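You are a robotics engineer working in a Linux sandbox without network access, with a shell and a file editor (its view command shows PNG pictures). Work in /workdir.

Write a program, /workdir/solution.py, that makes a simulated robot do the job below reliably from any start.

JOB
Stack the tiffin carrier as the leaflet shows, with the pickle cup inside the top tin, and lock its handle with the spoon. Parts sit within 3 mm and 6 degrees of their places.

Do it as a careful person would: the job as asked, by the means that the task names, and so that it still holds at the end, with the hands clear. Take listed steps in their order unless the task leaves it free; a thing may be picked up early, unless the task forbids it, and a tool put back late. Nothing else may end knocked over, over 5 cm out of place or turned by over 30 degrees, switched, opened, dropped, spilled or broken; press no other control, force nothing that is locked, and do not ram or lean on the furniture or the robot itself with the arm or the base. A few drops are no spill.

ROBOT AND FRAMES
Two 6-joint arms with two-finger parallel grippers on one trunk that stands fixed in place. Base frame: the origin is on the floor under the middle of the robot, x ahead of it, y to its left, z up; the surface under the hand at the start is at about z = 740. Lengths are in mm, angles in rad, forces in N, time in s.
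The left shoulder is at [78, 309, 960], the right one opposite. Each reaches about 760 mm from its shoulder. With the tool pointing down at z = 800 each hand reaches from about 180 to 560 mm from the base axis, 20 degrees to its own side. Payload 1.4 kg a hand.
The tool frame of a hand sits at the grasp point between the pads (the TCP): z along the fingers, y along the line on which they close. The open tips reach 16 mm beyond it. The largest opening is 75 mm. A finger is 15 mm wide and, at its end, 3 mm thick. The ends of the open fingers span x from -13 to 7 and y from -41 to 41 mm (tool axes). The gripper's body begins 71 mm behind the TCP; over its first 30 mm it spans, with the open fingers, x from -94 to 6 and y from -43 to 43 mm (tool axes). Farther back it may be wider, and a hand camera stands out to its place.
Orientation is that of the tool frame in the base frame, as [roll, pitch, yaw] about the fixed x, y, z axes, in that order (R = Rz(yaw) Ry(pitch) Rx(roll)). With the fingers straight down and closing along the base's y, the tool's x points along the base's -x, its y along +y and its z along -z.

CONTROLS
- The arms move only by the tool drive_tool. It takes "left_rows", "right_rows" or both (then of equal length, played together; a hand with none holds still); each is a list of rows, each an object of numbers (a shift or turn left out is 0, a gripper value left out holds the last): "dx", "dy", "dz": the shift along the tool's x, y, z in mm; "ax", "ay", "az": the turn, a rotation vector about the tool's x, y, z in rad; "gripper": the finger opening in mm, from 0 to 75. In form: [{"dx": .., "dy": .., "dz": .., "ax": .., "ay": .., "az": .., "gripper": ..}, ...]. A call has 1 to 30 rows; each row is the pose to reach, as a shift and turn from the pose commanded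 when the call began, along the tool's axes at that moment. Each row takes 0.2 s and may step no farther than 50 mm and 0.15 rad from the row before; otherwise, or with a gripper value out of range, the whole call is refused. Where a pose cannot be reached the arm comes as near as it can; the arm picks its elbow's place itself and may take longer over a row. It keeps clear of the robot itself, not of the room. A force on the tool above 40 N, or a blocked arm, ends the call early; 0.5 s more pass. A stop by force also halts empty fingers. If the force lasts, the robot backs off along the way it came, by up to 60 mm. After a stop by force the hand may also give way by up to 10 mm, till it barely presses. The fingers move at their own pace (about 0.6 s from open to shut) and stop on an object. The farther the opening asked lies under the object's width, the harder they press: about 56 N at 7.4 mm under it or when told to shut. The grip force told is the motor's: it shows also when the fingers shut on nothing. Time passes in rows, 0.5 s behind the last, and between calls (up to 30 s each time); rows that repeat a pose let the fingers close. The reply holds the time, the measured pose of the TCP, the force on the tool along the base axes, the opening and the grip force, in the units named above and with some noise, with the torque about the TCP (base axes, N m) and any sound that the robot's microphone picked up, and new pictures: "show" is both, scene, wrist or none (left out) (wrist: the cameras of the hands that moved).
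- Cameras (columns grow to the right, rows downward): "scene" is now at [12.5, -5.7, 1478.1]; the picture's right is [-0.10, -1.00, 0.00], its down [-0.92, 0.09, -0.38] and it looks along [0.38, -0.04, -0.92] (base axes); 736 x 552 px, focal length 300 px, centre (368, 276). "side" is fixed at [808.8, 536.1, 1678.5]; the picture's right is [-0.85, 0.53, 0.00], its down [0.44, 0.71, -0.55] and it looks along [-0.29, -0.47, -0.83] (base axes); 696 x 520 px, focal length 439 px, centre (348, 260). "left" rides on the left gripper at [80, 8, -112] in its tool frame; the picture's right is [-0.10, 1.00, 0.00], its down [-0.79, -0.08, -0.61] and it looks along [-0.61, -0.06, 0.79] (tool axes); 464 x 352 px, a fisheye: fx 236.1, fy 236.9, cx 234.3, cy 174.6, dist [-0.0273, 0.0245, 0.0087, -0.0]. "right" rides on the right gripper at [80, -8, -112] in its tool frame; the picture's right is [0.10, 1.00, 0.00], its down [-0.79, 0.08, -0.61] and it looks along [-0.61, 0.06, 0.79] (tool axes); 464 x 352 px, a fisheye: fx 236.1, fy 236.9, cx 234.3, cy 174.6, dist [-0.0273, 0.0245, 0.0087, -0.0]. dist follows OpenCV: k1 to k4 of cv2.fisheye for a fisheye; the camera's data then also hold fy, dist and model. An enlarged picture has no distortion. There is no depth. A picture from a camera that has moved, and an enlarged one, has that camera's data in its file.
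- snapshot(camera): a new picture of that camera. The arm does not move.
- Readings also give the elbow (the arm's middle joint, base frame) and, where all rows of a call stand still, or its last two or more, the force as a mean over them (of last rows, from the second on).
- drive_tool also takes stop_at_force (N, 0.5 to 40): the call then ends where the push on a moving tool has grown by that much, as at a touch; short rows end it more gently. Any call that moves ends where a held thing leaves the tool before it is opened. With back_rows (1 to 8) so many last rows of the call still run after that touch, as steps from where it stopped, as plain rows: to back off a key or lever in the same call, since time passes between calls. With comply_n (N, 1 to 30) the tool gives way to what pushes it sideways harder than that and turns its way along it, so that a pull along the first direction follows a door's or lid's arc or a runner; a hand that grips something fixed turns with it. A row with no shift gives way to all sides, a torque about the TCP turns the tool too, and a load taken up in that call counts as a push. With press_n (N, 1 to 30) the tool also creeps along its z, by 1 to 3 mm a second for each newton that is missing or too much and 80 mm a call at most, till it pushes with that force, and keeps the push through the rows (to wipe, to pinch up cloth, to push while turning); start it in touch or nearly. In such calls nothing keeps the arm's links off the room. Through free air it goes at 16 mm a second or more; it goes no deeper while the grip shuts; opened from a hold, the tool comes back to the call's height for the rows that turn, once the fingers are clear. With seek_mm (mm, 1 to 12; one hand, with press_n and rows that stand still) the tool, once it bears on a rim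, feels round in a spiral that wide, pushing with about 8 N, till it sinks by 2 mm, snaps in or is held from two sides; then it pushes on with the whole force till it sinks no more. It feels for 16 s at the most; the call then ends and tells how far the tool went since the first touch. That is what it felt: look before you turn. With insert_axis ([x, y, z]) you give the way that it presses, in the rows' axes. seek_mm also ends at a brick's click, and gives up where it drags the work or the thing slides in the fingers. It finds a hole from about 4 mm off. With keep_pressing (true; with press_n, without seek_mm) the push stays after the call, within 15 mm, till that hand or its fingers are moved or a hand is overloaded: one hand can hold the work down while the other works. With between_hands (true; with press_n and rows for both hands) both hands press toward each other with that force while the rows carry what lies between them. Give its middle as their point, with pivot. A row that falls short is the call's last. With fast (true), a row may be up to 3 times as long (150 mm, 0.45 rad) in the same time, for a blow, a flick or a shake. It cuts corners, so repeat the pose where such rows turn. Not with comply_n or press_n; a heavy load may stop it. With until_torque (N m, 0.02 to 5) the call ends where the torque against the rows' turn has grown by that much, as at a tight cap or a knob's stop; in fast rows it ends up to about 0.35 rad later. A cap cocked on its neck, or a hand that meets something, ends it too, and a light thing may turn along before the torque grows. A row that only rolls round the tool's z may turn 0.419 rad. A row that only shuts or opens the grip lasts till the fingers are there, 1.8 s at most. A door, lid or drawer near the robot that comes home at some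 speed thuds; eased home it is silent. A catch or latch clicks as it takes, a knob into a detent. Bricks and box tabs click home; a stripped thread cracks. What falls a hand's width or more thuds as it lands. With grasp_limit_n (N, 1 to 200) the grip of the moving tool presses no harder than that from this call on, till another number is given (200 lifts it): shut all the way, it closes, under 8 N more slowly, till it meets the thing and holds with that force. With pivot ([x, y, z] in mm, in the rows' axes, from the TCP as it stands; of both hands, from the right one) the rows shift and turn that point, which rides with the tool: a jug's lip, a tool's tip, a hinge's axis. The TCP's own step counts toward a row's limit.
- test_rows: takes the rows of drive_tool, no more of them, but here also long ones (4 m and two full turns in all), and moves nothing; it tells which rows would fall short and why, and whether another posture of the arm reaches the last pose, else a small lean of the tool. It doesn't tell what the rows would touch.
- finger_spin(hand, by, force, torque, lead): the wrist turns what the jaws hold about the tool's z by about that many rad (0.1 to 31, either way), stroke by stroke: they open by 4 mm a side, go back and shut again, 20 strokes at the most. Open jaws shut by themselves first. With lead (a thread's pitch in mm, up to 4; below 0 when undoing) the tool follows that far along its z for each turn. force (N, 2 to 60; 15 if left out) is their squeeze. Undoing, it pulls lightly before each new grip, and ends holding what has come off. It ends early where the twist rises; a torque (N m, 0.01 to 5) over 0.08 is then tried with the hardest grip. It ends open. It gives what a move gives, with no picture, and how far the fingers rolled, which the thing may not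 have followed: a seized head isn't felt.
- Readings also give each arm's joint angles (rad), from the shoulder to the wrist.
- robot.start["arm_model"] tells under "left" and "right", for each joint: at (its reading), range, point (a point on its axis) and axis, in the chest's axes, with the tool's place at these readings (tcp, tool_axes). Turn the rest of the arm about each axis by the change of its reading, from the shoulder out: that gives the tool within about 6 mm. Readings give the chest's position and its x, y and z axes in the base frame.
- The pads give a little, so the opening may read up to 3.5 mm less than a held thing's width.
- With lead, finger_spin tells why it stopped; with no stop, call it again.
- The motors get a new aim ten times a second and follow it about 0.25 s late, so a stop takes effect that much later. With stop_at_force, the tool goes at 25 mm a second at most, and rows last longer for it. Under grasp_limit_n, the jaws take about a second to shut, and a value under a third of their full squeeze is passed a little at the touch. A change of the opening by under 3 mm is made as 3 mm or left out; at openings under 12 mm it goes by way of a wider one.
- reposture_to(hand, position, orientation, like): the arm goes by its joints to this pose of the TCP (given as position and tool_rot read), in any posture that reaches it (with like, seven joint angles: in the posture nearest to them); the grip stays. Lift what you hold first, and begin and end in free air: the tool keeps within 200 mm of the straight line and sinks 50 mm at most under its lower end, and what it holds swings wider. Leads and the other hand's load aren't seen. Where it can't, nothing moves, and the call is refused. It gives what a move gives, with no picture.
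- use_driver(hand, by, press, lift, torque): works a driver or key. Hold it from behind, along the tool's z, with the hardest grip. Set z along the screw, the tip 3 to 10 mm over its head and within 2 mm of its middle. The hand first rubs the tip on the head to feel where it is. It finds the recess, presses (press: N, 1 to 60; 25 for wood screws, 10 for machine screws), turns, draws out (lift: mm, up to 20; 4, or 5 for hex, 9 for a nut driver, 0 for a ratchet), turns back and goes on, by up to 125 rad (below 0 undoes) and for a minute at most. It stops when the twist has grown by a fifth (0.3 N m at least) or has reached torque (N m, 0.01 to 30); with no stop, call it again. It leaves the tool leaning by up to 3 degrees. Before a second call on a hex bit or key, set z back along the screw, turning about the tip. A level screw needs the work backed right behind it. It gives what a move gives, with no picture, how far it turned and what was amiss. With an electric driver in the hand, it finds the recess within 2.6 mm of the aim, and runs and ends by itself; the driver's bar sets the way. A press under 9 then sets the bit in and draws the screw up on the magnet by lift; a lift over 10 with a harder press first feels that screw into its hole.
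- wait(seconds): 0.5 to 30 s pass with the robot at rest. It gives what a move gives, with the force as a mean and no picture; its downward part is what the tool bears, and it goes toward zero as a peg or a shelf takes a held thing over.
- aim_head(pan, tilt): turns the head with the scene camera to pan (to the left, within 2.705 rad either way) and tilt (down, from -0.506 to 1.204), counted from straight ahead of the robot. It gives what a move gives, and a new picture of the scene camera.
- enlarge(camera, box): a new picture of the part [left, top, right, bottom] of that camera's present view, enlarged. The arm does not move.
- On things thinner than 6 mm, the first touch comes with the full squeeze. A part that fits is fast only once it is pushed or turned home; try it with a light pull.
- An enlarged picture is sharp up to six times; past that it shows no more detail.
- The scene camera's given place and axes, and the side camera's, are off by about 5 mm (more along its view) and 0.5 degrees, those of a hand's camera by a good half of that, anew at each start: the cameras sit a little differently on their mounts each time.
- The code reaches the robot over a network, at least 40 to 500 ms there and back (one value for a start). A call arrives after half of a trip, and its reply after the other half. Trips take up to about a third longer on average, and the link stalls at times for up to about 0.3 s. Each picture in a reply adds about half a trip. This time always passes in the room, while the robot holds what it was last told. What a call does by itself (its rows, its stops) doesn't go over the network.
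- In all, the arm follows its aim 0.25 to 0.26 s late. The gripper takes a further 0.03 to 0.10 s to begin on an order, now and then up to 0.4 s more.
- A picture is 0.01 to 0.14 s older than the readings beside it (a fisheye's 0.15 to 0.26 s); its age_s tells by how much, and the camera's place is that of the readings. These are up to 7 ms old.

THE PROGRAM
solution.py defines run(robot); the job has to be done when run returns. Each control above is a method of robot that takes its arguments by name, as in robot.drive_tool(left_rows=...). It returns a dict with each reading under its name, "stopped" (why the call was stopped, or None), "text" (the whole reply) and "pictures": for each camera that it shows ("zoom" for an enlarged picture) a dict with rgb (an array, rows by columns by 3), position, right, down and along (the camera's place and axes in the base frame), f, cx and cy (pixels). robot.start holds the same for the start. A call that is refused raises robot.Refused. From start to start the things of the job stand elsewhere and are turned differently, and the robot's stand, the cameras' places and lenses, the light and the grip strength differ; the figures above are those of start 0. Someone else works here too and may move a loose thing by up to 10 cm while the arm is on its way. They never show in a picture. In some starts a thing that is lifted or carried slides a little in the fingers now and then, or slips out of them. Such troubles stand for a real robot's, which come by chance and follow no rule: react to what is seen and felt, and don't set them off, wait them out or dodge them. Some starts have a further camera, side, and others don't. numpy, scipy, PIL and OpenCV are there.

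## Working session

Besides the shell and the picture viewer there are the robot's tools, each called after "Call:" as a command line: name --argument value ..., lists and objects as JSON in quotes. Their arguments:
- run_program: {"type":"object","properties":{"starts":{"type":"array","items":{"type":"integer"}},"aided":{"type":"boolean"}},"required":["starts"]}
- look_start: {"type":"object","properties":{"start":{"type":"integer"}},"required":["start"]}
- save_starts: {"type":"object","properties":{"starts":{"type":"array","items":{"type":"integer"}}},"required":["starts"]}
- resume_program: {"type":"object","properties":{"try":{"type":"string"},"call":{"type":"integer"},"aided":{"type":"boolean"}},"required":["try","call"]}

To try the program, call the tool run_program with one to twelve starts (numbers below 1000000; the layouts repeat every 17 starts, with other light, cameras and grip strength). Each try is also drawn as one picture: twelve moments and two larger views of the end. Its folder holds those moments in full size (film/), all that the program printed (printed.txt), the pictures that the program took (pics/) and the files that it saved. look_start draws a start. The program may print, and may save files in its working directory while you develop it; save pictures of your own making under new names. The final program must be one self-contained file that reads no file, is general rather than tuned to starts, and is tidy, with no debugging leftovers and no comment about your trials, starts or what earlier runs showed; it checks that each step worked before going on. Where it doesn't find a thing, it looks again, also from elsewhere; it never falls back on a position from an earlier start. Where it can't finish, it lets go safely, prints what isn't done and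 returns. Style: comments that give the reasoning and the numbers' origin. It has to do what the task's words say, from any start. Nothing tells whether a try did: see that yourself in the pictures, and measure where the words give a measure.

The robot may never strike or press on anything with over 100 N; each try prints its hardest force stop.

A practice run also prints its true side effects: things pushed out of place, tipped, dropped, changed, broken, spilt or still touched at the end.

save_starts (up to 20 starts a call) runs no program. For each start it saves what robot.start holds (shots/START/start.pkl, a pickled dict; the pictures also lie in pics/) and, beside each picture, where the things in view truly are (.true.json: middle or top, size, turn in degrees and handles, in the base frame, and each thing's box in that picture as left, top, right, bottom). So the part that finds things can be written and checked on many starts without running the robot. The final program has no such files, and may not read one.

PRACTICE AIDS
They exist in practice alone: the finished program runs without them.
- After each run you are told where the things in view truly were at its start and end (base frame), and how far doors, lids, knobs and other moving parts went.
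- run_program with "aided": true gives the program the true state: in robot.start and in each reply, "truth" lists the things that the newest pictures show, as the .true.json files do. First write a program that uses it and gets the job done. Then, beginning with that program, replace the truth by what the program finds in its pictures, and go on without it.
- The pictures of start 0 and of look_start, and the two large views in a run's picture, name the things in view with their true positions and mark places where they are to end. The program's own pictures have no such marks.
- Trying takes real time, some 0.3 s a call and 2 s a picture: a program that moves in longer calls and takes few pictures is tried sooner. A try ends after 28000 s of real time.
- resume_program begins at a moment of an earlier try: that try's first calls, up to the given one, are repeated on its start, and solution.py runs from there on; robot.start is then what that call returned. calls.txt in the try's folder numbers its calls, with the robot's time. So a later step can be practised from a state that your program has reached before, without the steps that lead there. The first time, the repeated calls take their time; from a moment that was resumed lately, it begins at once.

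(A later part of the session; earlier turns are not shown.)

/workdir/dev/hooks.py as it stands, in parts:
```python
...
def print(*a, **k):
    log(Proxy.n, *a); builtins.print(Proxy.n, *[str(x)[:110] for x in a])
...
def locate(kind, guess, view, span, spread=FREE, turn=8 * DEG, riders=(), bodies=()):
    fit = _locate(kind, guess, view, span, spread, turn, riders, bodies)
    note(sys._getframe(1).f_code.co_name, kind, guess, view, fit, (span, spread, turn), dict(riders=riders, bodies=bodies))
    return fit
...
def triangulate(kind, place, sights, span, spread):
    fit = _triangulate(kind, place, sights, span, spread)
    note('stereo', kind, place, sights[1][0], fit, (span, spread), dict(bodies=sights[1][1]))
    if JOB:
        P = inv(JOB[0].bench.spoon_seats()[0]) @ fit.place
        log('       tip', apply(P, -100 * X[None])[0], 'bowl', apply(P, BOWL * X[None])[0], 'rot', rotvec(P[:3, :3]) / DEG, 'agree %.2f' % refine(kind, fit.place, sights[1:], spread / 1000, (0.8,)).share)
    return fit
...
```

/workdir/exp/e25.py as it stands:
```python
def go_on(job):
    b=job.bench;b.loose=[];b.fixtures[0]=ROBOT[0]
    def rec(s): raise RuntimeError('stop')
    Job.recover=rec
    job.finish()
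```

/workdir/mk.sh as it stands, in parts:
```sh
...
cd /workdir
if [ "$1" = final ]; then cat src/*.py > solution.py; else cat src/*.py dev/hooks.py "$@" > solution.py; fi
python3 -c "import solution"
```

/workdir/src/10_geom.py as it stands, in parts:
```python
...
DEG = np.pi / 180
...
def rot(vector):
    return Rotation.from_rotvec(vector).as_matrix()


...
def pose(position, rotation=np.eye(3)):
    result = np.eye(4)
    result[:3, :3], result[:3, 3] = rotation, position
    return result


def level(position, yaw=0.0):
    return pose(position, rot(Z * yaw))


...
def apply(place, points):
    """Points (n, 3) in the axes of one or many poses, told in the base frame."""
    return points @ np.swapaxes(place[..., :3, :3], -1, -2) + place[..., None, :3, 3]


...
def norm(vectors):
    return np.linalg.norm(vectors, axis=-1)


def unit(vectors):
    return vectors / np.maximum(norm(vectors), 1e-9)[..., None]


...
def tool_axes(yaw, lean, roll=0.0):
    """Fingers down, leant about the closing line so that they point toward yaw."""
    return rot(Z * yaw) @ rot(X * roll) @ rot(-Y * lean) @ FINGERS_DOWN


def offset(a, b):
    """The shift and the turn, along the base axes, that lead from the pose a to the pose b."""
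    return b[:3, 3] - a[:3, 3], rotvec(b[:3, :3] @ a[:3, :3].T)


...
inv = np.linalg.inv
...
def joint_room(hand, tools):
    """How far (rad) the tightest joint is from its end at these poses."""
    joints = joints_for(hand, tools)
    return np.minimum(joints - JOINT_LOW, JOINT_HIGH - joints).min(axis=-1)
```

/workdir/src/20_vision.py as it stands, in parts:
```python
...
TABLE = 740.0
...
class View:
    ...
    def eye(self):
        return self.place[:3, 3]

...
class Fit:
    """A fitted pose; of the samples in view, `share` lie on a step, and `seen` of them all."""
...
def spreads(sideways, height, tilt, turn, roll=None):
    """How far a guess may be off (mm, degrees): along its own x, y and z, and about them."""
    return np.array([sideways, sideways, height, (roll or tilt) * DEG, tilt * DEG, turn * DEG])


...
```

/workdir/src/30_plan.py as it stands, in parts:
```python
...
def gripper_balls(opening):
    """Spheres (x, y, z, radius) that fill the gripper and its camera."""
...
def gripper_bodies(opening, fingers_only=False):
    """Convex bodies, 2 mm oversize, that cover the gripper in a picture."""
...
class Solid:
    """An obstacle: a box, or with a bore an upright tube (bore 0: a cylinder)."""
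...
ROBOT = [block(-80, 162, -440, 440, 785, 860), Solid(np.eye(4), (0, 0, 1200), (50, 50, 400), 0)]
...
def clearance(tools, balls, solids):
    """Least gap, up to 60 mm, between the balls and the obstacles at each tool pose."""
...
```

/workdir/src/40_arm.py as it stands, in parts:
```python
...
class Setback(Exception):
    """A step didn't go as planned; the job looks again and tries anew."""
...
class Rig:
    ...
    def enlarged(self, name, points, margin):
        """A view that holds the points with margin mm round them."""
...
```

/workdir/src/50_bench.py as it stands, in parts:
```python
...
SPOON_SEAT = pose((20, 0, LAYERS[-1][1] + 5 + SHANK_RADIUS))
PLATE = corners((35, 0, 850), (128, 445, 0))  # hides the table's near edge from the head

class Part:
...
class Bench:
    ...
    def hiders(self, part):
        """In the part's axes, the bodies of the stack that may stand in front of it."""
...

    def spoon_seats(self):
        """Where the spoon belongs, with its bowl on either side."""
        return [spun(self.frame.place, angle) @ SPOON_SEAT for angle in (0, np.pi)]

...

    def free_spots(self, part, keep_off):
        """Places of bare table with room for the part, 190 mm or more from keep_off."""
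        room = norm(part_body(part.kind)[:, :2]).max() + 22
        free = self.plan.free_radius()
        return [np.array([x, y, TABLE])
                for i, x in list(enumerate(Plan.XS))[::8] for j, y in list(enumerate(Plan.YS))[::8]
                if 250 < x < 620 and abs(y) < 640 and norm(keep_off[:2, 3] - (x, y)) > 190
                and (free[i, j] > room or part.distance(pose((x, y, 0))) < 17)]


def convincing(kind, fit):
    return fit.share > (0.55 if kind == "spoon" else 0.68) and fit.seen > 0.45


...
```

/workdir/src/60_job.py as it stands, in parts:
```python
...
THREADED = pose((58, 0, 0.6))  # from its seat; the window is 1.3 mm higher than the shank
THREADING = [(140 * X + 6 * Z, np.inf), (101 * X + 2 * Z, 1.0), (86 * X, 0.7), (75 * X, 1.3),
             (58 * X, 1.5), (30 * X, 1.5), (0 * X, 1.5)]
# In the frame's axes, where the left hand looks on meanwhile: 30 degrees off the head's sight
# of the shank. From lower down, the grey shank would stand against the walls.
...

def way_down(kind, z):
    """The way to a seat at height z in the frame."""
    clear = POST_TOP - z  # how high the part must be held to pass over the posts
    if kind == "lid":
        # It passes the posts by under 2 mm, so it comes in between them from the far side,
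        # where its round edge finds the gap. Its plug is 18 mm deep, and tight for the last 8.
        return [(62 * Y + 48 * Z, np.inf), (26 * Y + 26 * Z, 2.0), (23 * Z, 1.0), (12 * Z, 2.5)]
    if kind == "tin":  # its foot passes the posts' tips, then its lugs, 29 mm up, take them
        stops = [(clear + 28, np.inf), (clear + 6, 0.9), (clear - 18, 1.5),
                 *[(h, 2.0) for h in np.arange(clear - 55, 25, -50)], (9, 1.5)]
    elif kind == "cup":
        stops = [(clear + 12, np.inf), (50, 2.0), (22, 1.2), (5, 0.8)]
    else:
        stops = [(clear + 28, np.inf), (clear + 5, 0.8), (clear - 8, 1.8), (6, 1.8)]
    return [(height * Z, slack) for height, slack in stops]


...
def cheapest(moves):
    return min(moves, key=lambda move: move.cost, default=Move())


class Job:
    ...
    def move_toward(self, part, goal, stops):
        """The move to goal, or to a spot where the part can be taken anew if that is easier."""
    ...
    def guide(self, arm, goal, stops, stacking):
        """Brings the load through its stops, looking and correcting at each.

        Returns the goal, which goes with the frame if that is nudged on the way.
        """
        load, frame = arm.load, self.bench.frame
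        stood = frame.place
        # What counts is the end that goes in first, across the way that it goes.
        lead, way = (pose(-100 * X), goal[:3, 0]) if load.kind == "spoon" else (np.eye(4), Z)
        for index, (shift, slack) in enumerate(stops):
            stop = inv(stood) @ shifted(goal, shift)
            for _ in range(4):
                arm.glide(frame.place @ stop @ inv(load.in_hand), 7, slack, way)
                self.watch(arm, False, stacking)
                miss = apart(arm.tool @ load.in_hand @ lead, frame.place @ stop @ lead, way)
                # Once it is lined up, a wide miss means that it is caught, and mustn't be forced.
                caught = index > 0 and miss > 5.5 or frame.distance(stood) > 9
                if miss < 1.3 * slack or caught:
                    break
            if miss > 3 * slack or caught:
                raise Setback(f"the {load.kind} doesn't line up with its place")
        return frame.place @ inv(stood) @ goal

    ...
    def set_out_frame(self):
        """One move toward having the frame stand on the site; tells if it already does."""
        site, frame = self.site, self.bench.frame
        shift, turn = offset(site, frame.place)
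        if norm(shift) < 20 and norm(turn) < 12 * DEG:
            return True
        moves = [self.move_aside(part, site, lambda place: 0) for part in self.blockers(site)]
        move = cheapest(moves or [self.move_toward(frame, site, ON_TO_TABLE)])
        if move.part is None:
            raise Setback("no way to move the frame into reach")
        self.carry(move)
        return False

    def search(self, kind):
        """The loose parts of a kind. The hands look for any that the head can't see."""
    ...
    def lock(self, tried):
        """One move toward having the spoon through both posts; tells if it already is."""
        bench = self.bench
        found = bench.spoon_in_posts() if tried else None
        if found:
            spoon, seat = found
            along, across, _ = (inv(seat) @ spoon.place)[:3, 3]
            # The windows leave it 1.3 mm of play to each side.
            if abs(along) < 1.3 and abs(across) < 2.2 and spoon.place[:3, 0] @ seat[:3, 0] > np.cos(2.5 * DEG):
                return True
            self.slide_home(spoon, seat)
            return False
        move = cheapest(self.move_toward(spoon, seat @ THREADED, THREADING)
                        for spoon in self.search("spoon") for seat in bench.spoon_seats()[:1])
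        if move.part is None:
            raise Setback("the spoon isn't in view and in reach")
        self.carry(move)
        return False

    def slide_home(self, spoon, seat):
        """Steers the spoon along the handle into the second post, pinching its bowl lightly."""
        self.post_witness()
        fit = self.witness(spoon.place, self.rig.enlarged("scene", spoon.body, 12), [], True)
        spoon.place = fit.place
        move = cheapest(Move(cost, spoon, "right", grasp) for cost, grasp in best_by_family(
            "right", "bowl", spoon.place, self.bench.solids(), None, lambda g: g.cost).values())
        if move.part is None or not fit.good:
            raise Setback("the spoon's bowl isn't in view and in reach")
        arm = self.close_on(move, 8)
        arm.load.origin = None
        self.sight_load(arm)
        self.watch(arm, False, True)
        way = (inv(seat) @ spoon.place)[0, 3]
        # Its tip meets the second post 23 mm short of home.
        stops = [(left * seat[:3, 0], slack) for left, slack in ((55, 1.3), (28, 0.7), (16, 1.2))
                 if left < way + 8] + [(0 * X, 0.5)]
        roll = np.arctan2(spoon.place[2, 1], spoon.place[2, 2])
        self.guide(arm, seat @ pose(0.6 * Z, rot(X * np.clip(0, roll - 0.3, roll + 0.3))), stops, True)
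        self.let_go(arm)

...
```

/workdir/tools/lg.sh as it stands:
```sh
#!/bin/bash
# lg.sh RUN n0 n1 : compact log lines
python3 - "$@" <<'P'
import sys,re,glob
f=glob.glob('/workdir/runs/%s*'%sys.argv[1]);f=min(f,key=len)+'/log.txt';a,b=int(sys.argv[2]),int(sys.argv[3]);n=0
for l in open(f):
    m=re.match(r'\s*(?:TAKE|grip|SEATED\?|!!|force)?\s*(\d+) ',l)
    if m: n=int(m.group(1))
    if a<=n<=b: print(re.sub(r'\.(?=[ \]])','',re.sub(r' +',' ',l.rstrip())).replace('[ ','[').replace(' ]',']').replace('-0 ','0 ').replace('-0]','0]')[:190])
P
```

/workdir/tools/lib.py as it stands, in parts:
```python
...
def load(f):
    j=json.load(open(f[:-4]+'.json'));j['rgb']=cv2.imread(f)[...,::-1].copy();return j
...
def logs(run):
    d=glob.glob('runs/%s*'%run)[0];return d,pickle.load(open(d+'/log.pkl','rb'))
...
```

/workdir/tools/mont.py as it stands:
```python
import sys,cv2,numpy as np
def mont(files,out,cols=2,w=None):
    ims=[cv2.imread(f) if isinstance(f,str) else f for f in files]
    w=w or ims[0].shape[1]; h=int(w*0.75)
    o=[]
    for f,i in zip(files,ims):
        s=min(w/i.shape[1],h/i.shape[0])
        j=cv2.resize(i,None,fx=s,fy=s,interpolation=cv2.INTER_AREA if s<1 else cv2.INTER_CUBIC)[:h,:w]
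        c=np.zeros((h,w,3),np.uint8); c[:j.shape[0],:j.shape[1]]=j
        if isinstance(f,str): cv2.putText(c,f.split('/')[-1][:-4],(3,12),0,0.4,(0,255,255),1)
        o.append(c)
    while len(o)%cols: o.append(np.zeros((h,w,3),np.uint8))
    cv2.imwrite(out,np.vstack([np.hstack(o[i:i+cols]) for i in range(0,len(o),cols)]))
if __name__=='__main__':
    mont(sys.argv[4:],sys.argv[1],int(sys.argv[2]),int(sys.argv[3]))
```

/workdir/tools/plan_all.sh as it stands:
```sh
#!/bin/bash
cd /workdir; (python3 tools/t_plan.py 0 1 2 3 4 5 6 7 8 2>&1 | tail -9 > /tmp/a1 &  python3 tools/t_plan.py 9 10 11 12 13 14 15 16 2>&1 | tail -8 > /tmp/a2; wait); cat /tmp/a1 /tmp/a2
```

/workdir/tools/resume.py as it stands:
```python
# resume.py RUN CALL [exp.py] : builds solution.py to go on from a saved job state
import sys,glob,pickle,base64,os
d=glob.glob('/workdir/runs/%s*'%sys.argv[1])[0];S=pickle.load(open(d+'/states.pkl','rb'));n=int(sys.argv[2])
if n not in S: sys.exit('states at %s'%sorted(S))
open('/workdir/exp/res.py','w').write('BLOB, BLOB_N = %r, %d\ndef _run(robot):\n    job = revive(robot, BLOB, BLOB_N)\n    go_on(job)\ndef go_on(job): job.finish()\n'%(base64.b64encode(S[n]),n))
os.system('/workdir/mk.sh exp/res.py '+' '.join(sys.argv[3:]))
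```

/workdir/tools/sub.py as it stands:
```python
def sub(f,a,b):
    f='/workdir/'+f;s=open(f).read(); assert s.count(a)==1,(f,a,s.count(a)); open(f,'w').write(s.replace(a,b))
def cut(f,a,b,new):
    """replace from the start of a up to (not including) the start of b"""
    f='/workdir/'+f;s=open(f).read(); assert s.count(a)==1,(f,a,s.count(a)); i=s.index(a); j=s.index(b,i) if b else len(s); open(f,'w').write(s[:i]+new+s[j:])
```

View /workdir/view/a.png

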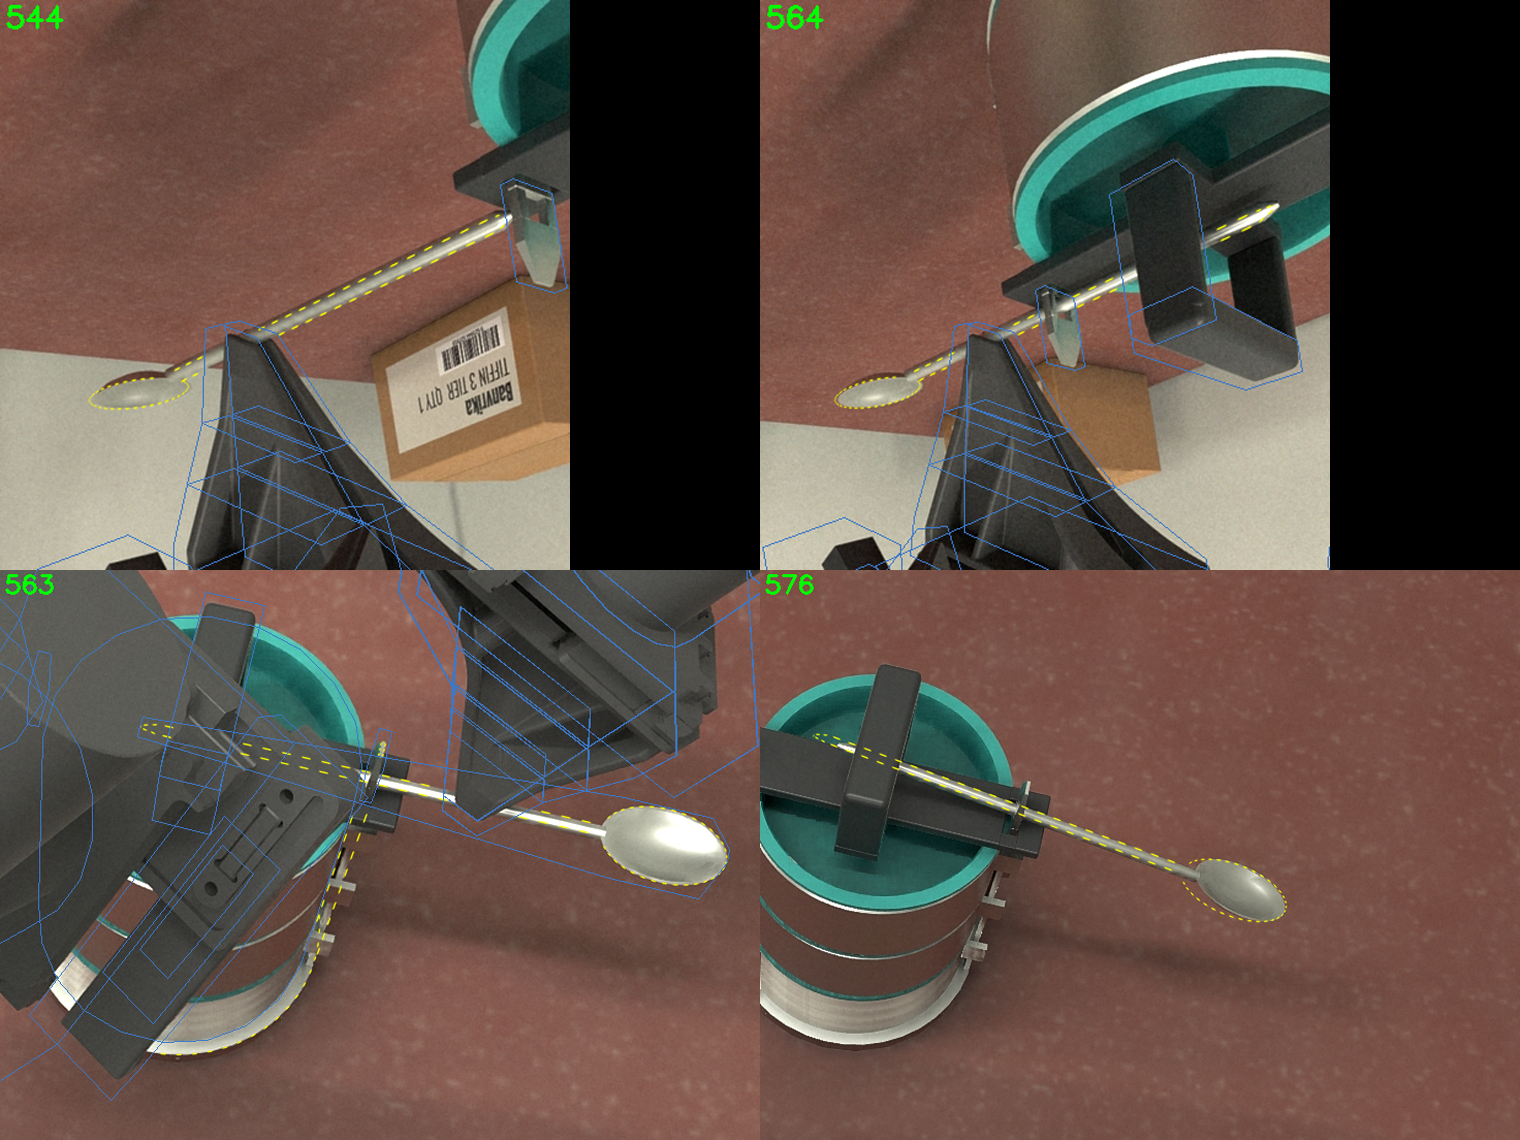

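```bash
cd /workdir
cat > /tmp/a.py <<'E'
exec(open('/workdir/tools/lib.py').read())
from scipy.optimize import differential_evolution
d,L=logs('029_start10')
print([t for e in L if e['n']==574 and 'fit' in e for t in e['truth'] if t['name'] in('locking spoon','carrying handle')][:2])
B=gripper_balls(75);B=np.vstack([B,[(-44,0,-200,40)]])
FB=gripper_bodies(75,True)
def ev(p,show=False):
    ax=tool_axes(p[3]*DEG,p[4]*DEG,p[5]*DEG);cam=p[:3];W=pose(cam-ax@(80,8,-112),ax);c=0;info=[]
    R=ax@np.array([[-.1,1,0],[-.79,-.08,-.61],[-.61,-.06,.79]]).T
    pts=np.array([(-75,0,150),(0,-30,195),(0,30,195),(70,0,156),(120,0,156),(190,0,156)],float)
    l=(pts-cam)@R;uv=unit(l[:,:2])*np.arctan2(norm(l[:,:2]),l[:,2])[:,None]*236
    c+=np.sum(np.maximum(np.abs(uv)-(180,150),0)**2)/100
    bp=apply(W,B[:,:3]);near=B[:,2]>-95
    ang=np.arccos(np.clip(unit(pts-cam)@unit(bp[near]-cam).T,-1,1))-B[near,3]/norm(bp[near]-cam)
    c+=np.sum(np.maximum(4-ang.min(1)/DEG,0)**2)/4
    hit=cam+(np.array([150,0,156])-cam)*cam[2]/(cam[2]-156);c+=(max(hit[0]-480,0)/60)**2+(max(hit[1]-380,0)/40)**2
    for sx,sy in((350,-50),(350,70),(410,0)):
        F=level((sx,sy,TABLE),np.arctan2(sy,sx)-np.pi/2);T=F@W
        room=joint_room('left',T);c+=(max(.3-room,0)/.05)**2
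        g=clearance(T[None],B,ROBOT+[Solid(F,Z*97,(71,71,97),0),Solid(F,(130,30,280),(110,90,120))])[0];c+=(max(40-g,0)/6)**2
        head=apply(inv(F),np.array([[12,0,1478.]]))[0];k=(head[2]-156)/(head[2]-bp[:,2]);sh=head+(bp-head)*k[:,None]
        gap=(np.hypot(np.maximum(-82-sh[:,0],0),sh[:,1])-B[:,3]*k).min();c+=(max(22-gap,0)/6)**2
        st=np.arctan2(-cam[1],cam[2]-156)/DEG-np.arctan2(-head[1],head[2]-156)/DEG;c+=(25/max(abs(st),1))**2*(norm(cam-(100,0,156))/280)
        info.append((round(room,2),round(g),round(gap),round(st)))
    if show: print(p,'cost %.2f'%c,info,uv.astype(int).tolist(),hit,ang.min(1)/DEG,W[:3,3])
    return c
for seed,yb in((0,(-350,-50)),(1,(-350,-50)),(2,(-50,200))):
    r=differential_evolution(ev,[(-300,100),yb,(180,420),(-90,170),(-20,90),(-80,80)],seed=seed,maxiter=70,popsize=14,tol=1e-3,polish=False);ev(r.x,True)
E
python3 /tmp/a.py 2>&1 | tail -5 | sed 's/np.float64//g'
```

```text
[{'name': 'carrying handle', 'centre': [348.0, -3.0, 912.0], 'size': [142.0, 64.0, 46.0], 'yaw': -95.0, 'tilt': 0, 'foot_top_z': [888.0, 936.0]}, {'name': 'locking spoon', 'centre': [341.0, -82.0, 892.0], 'size': [200.0, 28.0, 8.0], 'yaw': -93.0, 'tilt': 22, 'foot_top_z': [856.0, 928.0]}]
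[ -72.  -245.8  259.6  119.4   24.2  -31.8] cost 1.73 [((0.63), 41, 35, 37), ((0.36), 40, 35, 36), ((0.64), 45, 26, 33)] [[-25, -28], [-105, -47], [-101, -27], [-125, -93], [-151, -111], [-180, -132]] [484.5 370.2   0. ] [ 7.8 11.9  8.8 22.9 30.4 39. ] [ -92.5 -120.9  204.8]
[ -96.2 -275.8  267.6   50.7   71.3  -19. ] cost 1.91 [((0.57), 41, 40, 38), ((0.56), 42, 41, 37), ((0.57), 60, 24, 34)] [[171, -131], [96, -119], [110, -104], [61, -145], [30, -147], [-3, -147]] [494.1 385.5   0. ] [35.4 22.6 20.8 27.3 28.5 31.6] [ -16.8 -170.5  307.9]
[-170.6  180.2  307.2  -25.8   45.2   29.8] cost 0.36 [((0.33), 40, 181, -80), ((0.37), 40, 182, -81), ((0.3), 40, 193, -84)] [[-179, -41], [-118, 2], [-93, -29], [-80, -39], [-57, -39], [-33, -39]] [ 480.8 -186.     0. ] [25.6  8.   7.3  6.1  4.4  7.4] [-46.5 124.7 283.9]
```

```bash
cd /workdir && sed -i 's/max(.3-room,0)/max(.5-room,0)/; s/for seed,yb in.*/for seed,yb in((0,(0,135)),(1,(0,135)),(2,(0,110))):/; s/max(4-ang/max(8-ang/; s/-(180,150)/-(150,130)/; s/^print(\[t for.*//' /tmp/a.py && python3 /tmp/a.py 2>&1 | tail -3 | sed 's/np.float64//g'; tools/plan_all.sh | cut -c1-14 | tr '\n' ' '
```

```text
[-186.6  124.1  314.1  -19.8   40.    24.7] cost 0.48 [((0.53), 41, 129, -69), ((0.59), 41, 130, -69), ((0.5), 41, 141, -72)] [[-150, -77], [-100, -12], [-63, -45], [-58, -44], [-39, -38], [-19, -31]] [ 482.  -122.4    0. ] [25.   6.7  5.8  5.5  6.1  9.4] [-58.8  85.5 279.6]
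[-186.7  124.   313.2  -20.    40.    25. ] cost 0.48 [((0.53), 41, 128, -69), ((0.58), 41, 129, -69), ((0.5), 41, 140, -73)] [[-150, -76], [-99, -11], [-62, -44], [-58, -43], [-39, -37], [-19, -30]] [ 484.2 -123.1    0. ] [24.7  6.4  5.4  5.3  6.   9.4] [-59.   85.5 278.5]
[-178.   109.7  310.1  -20.2   45.6   24. ] cost 0.50 [((0.53), 40, 111, -66), ((0.59), 40, 112, -66), ((0.5), 40, 123, -70)] [[-150, -109], [-96, -40], [-56, -76], [-53, -73], [-34, -66], [-14, -58]] [ 482. -111.    0.] [30.   9.3 13.3 12.6 12.4 13.9] [-50.   63.9 287.6]
0 [410.   0.]  1 [350.   0.]  2 [340. -50.]  3 [350.  30.]  4 [350.   0.]  5 [400.   0.]  6 [350.   0.]  7 [400.   0.]  8 [350.   0.]  9 [340. -30.]  10 [350.   0.] 11 [350.   0.] 12 [350.   0.] 13 [350.   0.] 14 [400.   0.] 15 [350.   0.] 16 [350.   0.] 
```

```bash
cd /workdir && python3 - <<'E'
exec(open('tools/sub.py').read())
f='src/60_job.py'
cut(f,"# In the frame's axes, where the left hand looks on",'def way_down','''# In the frame's axes, where the left hand looks on meanwhile: beyond the stack, so that it
# hides nothing from the head, and sees the shank against the table, 70 degrees further round.
WITNESS = pose((-66, 87, 280), tool_axes(-20 * DEG, 44 * DEG, 25 * DEG))


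''')
sub(f,'(58 * X, 1.5), (30 * X, 1.5), (0 * X, 1.5)]','(58 * X, 1.8), (30 * X, 2.5), (0 * X, 2.5)]')
sub(f,'''        lead, way = (pose(-100 * X), goal[:3, 0]) if load.kind == "spoon" else (np.eye(4), Z)
''','''        spoon = load.kind == "spoon"
        lead, way = pose(-100 * X * spoon), goal[:3, 0] if spoon else Z
''')
sub(f,'inv(load.in_hand), 7, slack, way)','inv(load.in_hand), 7, slack * (1 - 0.35 * spoon), way)')
f='src/50_bench.py'
sub(f,'PLATE = corners','''# Only part way in, it tips over the handle's end, 50.5 mm from there, till the window stops it.
HANGING = pose(50.5 * X, rot(16.7 * DEG * Y)) @ pose(-50.5 * X)
PLATE = corners''')
cut(f,'    def spoon_seats(self):','    def free_spots','''    def spoon_seat(self):
        return self.frame.place @ SPOON_SEAT

    def spoon_in_posts(self):
        """The spoon if it is in a post's window, home or not; else None."""
        seat, best = self.spoon_seat(), Fit(None)
        for guess in (seat @ pose(15 * X), seat @ HANGING @ pose(70 * X)):
            view = self.rig.enlarged("scene", Part("spoon", guess).body, 45)
            bodies = [apply(guess, body) for body in self.hiders(Part("spoon", guess))]
            # Its shank has flats, and it comes to rest rolled 15 degrees to either side.
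            for way, roll in itertools.product((-15, 15), (-15, 15)):
                fit = locate("spoon", guess @ pose(way * X, rot(roll * DEG * X)), view, 22,
                             spreads(50, 0.3, 0.3, 5, roll=8), 8 * DEG, bodies=bodies)
                best = fit if fit.seen > best.seen else best
            if best.share > 0.8:
                break
        return Part("spoon", best.place) if convincing("spoon", best) else None

''')
f='src/60_job.py'
cut(f,'        found = bench.spoon_in_posts() if tried else None','        if move.part is None:\n            raise Setback("the spoon isn\'t in view','''        spoon, seat = tried and bench.spoon_in_posts(), bench.spoon_seat()
        if spoon:
            (along, across, _), turn = offset(np.eye(4), inv(seat) @ spoon.place)
            # The windows leave it 1.3 mm of play to each side.
            if abs(along) < 1.3 and abs(across) < 2.2 and norm(turn[1:]) < 2.5 * DEG:
                return True
            self.slide_home(spoon, seat)
            return False
        move = cheapest(self.move_toward(spoon, seat @ THREADED, THREADING)
                        for spoon in self.search("spoon"))
''')
sub('dev/hooks.py','spoon_seats()[0]','spoon_seat()')
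E
python3 tools/resume.py 024_start10 508 exp/e25.py
```

```text
(no output)
```

Call:
resume_program --try "024_start10" --call 508 --aided true

```text
start 10: the program ran to its end; ended at 946 s after 74 calls; force stops 0; side effects: none; picture: runs/030_start10/film.png
truly, at the start (base frame, mm): tiffin frame middle [404.0, 7.0, 829.0], turned -95.0 degrees; tiffin tin middle [520.0, 186.0, 764.0], turned -118.0 degrees; tin lid middle [312.0, 173.0, 750.0], turned -92.0 degrees; tiffin tin middle [586.0, -75.0, 764.0], turned 104.0 degrees; tin lid middle [340.0, -147.0, 750.0], turned -79.0 degrees; tiffin tin middle [366.0, 466.0, 764.0], turned -42.0 degrees; tin lid middle [364.0, -316.0, 750.0], turned 48.0 degrees; pickle cup middle [316.0, 278.0, 752.0], turned -176.0 degrees; carrying handle middle [285.0, 20.0, 763.0], turned -90.0 degrees; locking spoon middle [194.0, -52.0, 761.0], turned -75.0 degrees; spoon rest middle [193.0, -47.0, 752.0], turned -75.0 degrees
truly, at the end (base frame, mm): tiffin frame middle [348.0, -4.0, 829.0], turned -95.0 degrees; tiffin tin middle [349.0, -5.0, 815.0], turned 85.0 degrees; tin lid middle [349.0, -6.0, 878.0], turned -69.0 degrees; tiffin tin middle [349.0, -5.0, 862.0], turned -95.0 degrees; tin lid middle [348.0, -5.0, 785.0], turned -64.0 degrees; tiffin tin middle [348.0, -4.0, 769.0], turned -95.0 degrees; tin lid middle [349.0, -4.0, 832.0], turned -158.0 degrees; carrying handle middle [347.0, -3.0, 912.0], turned -95.0 degrees; locking spoon middle [341.0, -82.0, 892.0], turned -94.0 degrees; spoon rest middle [192.0, -47.0, 752.0], turned -75.0 degrees; leaflet middle [746.0, 291.0, 873.0], turned -90.0 degrees
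                    ~^^^^^^^^^
  File "solution.py", line 1848, in lock
    self.slide_home(spoon, seat)
    ~~~~~~~~~~~~~~~^^^^^^^^^^^^^
  File "solution.py", line 1866, in slide_home
    arm = self.close_on(move, 8)
  File "solution.py", line 1992, in g
    f(*a, **k); return o(*a, **k)
    ~^^^^^^^^^
  File "solution.py", line 1998, in _take
    log('TAKE', Proxy.n, 't=%.0f' % Proxy.t, m.part.kind, m.hand, m.part.place[:3, 3], '->', m.goal[:3, 3], 'lean %.0f cost %.1f' % (m.grasp.family[1] / DEG, m.cost), np.array(m.grasp.family[0]))
                                                                                             ~~~~~~^^^^^^^
TypeError: 'NoneType' object is not subscriptable

spo@511 spo@582 cpu 8
```

```bash
cd /workdir && sed -i 's/Move(cost, spoon, "right", grasp) for/Move(cost, spoon, "right", grasp, seat) for/' src/60_job.py && tools/lg.sh 030_start10 526 999 | grep "tip \|examine\|handle" | cut -c1-110 | head -30; python3 tools/resume.py 024_start10 508 exp/e25.py
```

```text
 528 sight_part handle 0.67/0.67 [343.5 -9.9 895.9] t1.7 y-94 d[-10 -12.9 8] r[-1.2 1.2 2.4] F[-2 1 -1] T 348 
 tip [96.4 0.8 5] bowl [275.3 5.3 4.1] rot [7.2 0.4 1.4] agree 0.60
 tip [59.1 0.1 2.5] bowl [238.1 -0.3 1.3] rot [-1.6 0.4 -0.1] agree 0.69
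 tip [59.2 0.4 2.5] bowl [238.2 0.3 2.9] rot [-0.4 -0.1 0] agree 0.68
 tip [42.3 0.2 0.3] bowl [221.3 -0.6 1.4] rot [-0.5 -0.3 -0.3] agree 0.71
 tip [43.8 -0.7 0.1] bowl [222.8 -0.5 0.1] rot [-0.4 0 0.1] agree 0.73
 tip [45.2 0.9 0] bowl [224.2 0.9 0] rot [-0.1 0 0] agree 0.70
 tip [44.4 1.1 0.8] bowl [223.4 0.3 0.7] rot [-0.1 0 -0.3] agree 0.70
 tip [32.6 -0.4 1.2] bowl [211.6 0 1] rot [-0.1 0 0.1] agree 0.75
 tip [16.9 0.7 1] bowl [195.9 0.8 2] rot [0.1 -0.3 0] agree 0.75
 tip [-11.1 0.1 1.1] bowl [167.9 0.4 1.7] rot [0.4 -0.2 0.1] agree 0.72
 tip [-40.7 -0.2 0.7] bowl [138.3 0.3 1.9] rot [0.3 -0.4 0.2] agree 0.57
 576 examine frame 0.81/0.60 [355.2 1.9 739.9] t0.5 y-95 d[0.1 0.1 0.1] r[0 0 0] F[2 0 -1] T 348 -4 740 y-95 t
 580 sight_part handle 0.68/0.67 [342.4 -10.9 895.7] t1.3 y-93 d[-11.2 -13.9 7.7] r[-0.8 1.1 3.1] F[-4 2 -2] T
 tip [-37.5 -1.2 25.7] bowl [134.4 1 -24.3] rot [-15.2 16 2.9] agree 0.76
```

Call:
resume_program --try "024_start10" --call 508 --aided true

```text
start 10: the program ran to its end; ended at 988 s after 106 calls; force stops 0; side effects: tiffin spoon is still touched; picture: runs/031_start10/film.png
truly, at the start (base frame, mm): tiffin frame middle [404.0, 7.0, 829.0], turned -95.0 degrees; tiffin tin middle [520.0, 186.0, 764.0], turned -118.0 degrees; tin lid middle [312.0, 173.0, 750.0], turned -92.0 degrees; tiffin tin middle [586.0, -75.0, 764.0], turned 104.0 degrees; tin lid middle [340.0, -147.0, 750.0], turned -79.0 degrees; tiffin tin middle [366.0, 466.0, 764.0], turned -42.0 degrees; tin lid middle [364.0, -316.0, 750.0], turned 48.0 degrees; pickle cup middle [316.0, 278.0, 752.0], turned -176.0 degrees; carrying handle middle [285.0, 20.0, 763.0], turned -90.0 degrees; locking spoon middle [194.0, -52.0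, 761.0], turned -75.0 degrees; spoon rest middle [193.0, -47.0, 752.0], turned -75.0 degrees
truly, at the end (base frame, mm): tiffin frame middle [348.0, -4.0, 829.0], turned -95.0 degrees; tiffin tin middle [349.0, -5.0, 815.0], turned 85.0 degrees; tin lid middle [349.0, -6.0, 878.0], turned -69.0 degrees; tiffin tin middle [349.0, -5.0, 862.0], turned -95.0 degrees; tin lid middle [348.0, -5.0, 785.0], turned -64.0 degrees; tiffin tin middle [348.0, -4.0, 769.0], turned -95.0 degrees; tin lid middle [349.0, -4.0, 832.0], turned -158.0 degrees; carrying handle middle [348.0, -3.0, 912.0], turned -95.0 degrees; locking spoon middle [344.0, -50.0, 897.0], turned -95.0 degrees; spoon rest middle [192.0, -47.0, 752.0], turned -75.0 degrees; leaflet middle [746.0, 291.0, 873.0], turned -90.0 degrees
(most recent call last):
  File "solution.py", line 2029, in run
    try: _run(Proxy(robot))
         ~~~~^^^^^^^^^^^^^^
  File "solution.py", line 2036, in _run
    go_on(job)
    ~~~~~^^^^^
  File "solution.py", line 2042, in go_on
    job.finish()
    ~~~~~~~~~~^^
  File "solution.py", line 1923, in finish
    self.achieve(self.lock)
    ~~~~~~~~~~~~^^^^^^^^^^^
  File "solution.py", line 1992, in g
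    f(*a, **k); return o(*a, **k)
                       ~^^^^^^^^^
  File "solution.py", line 1913, in achieve
    self.recover()
    ~~~~~~~~~~~~^^
  File "solution.py", line 2040, in rec
    def rec(s): raise RuntimeError('stop')
                ^^^^^^^^^^^^^^^^^^^^^^^^^^
RuntimeError: stop

spo@511 spo@572 cpu 10
```

```bash
cd /workdir && wc -l src/*.py && tools/lg.sh 031_start10 572 999 | grep "tip \|grip\|Setback\|stereo" | cut -c1-220
```

```text
  151 src/10_geom.py
  509 src/20_vision.py
  319 src/30_plan.py
  212 src/40_arm.py
  255 src/50_bench.py
  486 src/60_job.py
 1932 total
 572 stereo spoon 0.67/0.55 [346.2 -75 893.9] t16.2 y-96 d[0 0.3 -0.1] r[-0.2 0.2 0.1] F[-3 2 -1] T 341 -81 892 y-95 t18
 tip [-39.1 0.2 25.7] bowl [133.2 -0.8 -22.8] rot [-3.5 15.7 0.2] agree 0.57
 grip 579 0 -> 26.9 shift [3.6 7.4 5.3] skew [-0.8 -1.8 -0.2] sag [0.3 0.4 -1.1 0.6 0.1 -0.3] F [0.5 -0.4 0.6]
 582 stereo spoon 0.68/0.36 [346.1 -75.7 893.8] t16.0 y-96 d[0.3 0.5 -0.3] r[-1 0.1 -0.6] F[0 0 1] T 341 -81 892 y-95 t17
 tip [-38.4 1 25.5] bowl [133.9 -1.5 -22.9] rot [-2.5 15.7 -0.5] agree 0.64
 587 stereo spoon 0.70/0.40 [345.6 -71.7 897.1] t3.3 y-96 d[-1.1 0 1.9] r[3 -0.4 1.7] F[-1 0 -2] T 341 -77 896 y-94 t4
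 tip [-46 -1.1 7.3] bowl [132.7 -1.4 -2.6] rot [0 3.1 -0.1] agree 0.62
 591 stereo spoon 0.74/0.42 [346 -70.8 897.1] t1.1 y-95 d[-0.3 -0.1 0.4] r[0.7 -0.1 0.4] F[0 0 0] T 341 -77 896 y-94 t2
 tip [-47.1 -1 3.4] bowl [131.9 -0.4 0.5] rot [-0.2 0.9 0.2] agree 0.62
 596 stereo spoon 0.69/0.40 [347.5 -73.9 897.9] t1.6 y-95 d[-0.7 0.2 1.2] r[1.3 -0.1 0.7] F[2 1 0] T 343 -79 897 y-94 t2
 tip [-44.1 0.7 5.1] bowl [134.9 1.1 0.5] rot [-0.1 1.5 0.1] agree 0.61
 599 stereo spoon 0.71/0.41 [346.4 -74.5 897] t1.0 y-96 d[-0.1 -0.3 0.1] r[0.3 0 0.2] F[1 0 0] T 341 -79 896 y-95 t2
 tip [-43.4 1 3] bowl [135.6 -0.5 0.6] rot [0 0.8 -0.5] agree 0.61
 603 stereo spoon 0.76/0.40 [349 -45.4 897.9] t1.9 y-95 d[-1.3 -0.1 2.1] r[1.7 -0.2 1] F[1 0 0] T 343 -50 897 y-94 t3
 tip [-72.6 -0.2 5.5] bowl [106.3 -0.1 0.1] rot [0 1.7 0] agree 0.69
 606 stereo spoon 0.75/0.39 [348.6 -45.6 897.7] t1.6 y-95 d[-0.5 -0.7 0.8] r[1 -0.1 0.6] F[0 0 -1] T 343 -50 897 y-94 t2
 tip [-72.4 -0.9 4.8] bowl [106.6 -0.5 0.4] rot [-0.1 1.4 0.1] agree 0.69
 610 stereo spoon 0.74/0.37 [348.5 -46.1 897.9] t1.6 y-96 d[-1.4 -3.8 1.7] r[1.3 -0.1 0.8] F[1 0 -1] T 343 -49 897 y-95 t2
 tip [-71.8 -0.4 4.9] bowl [107.1 -0.6 0.7] rot [0.1 1.4 -0.1] agree 0.69
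 614 stereo spoon 0.76/0.40 [349.2 -45.3 898.1] t1.7 y-96 d[-1.1 0.1 2] r[1.8 -0.2 1.1] F[2 0 0] T 344 -50 897 y-95 t2
 tip [-72.7 0.2 5.4] bowl [106.2 0 0.7] rot [0.1 1.5 0] agree 0.70
 raise Setback(f"the {load.kind} doesn't line up with its place")
<run_path>.Setback: the spoon doesn't line up with its place
```

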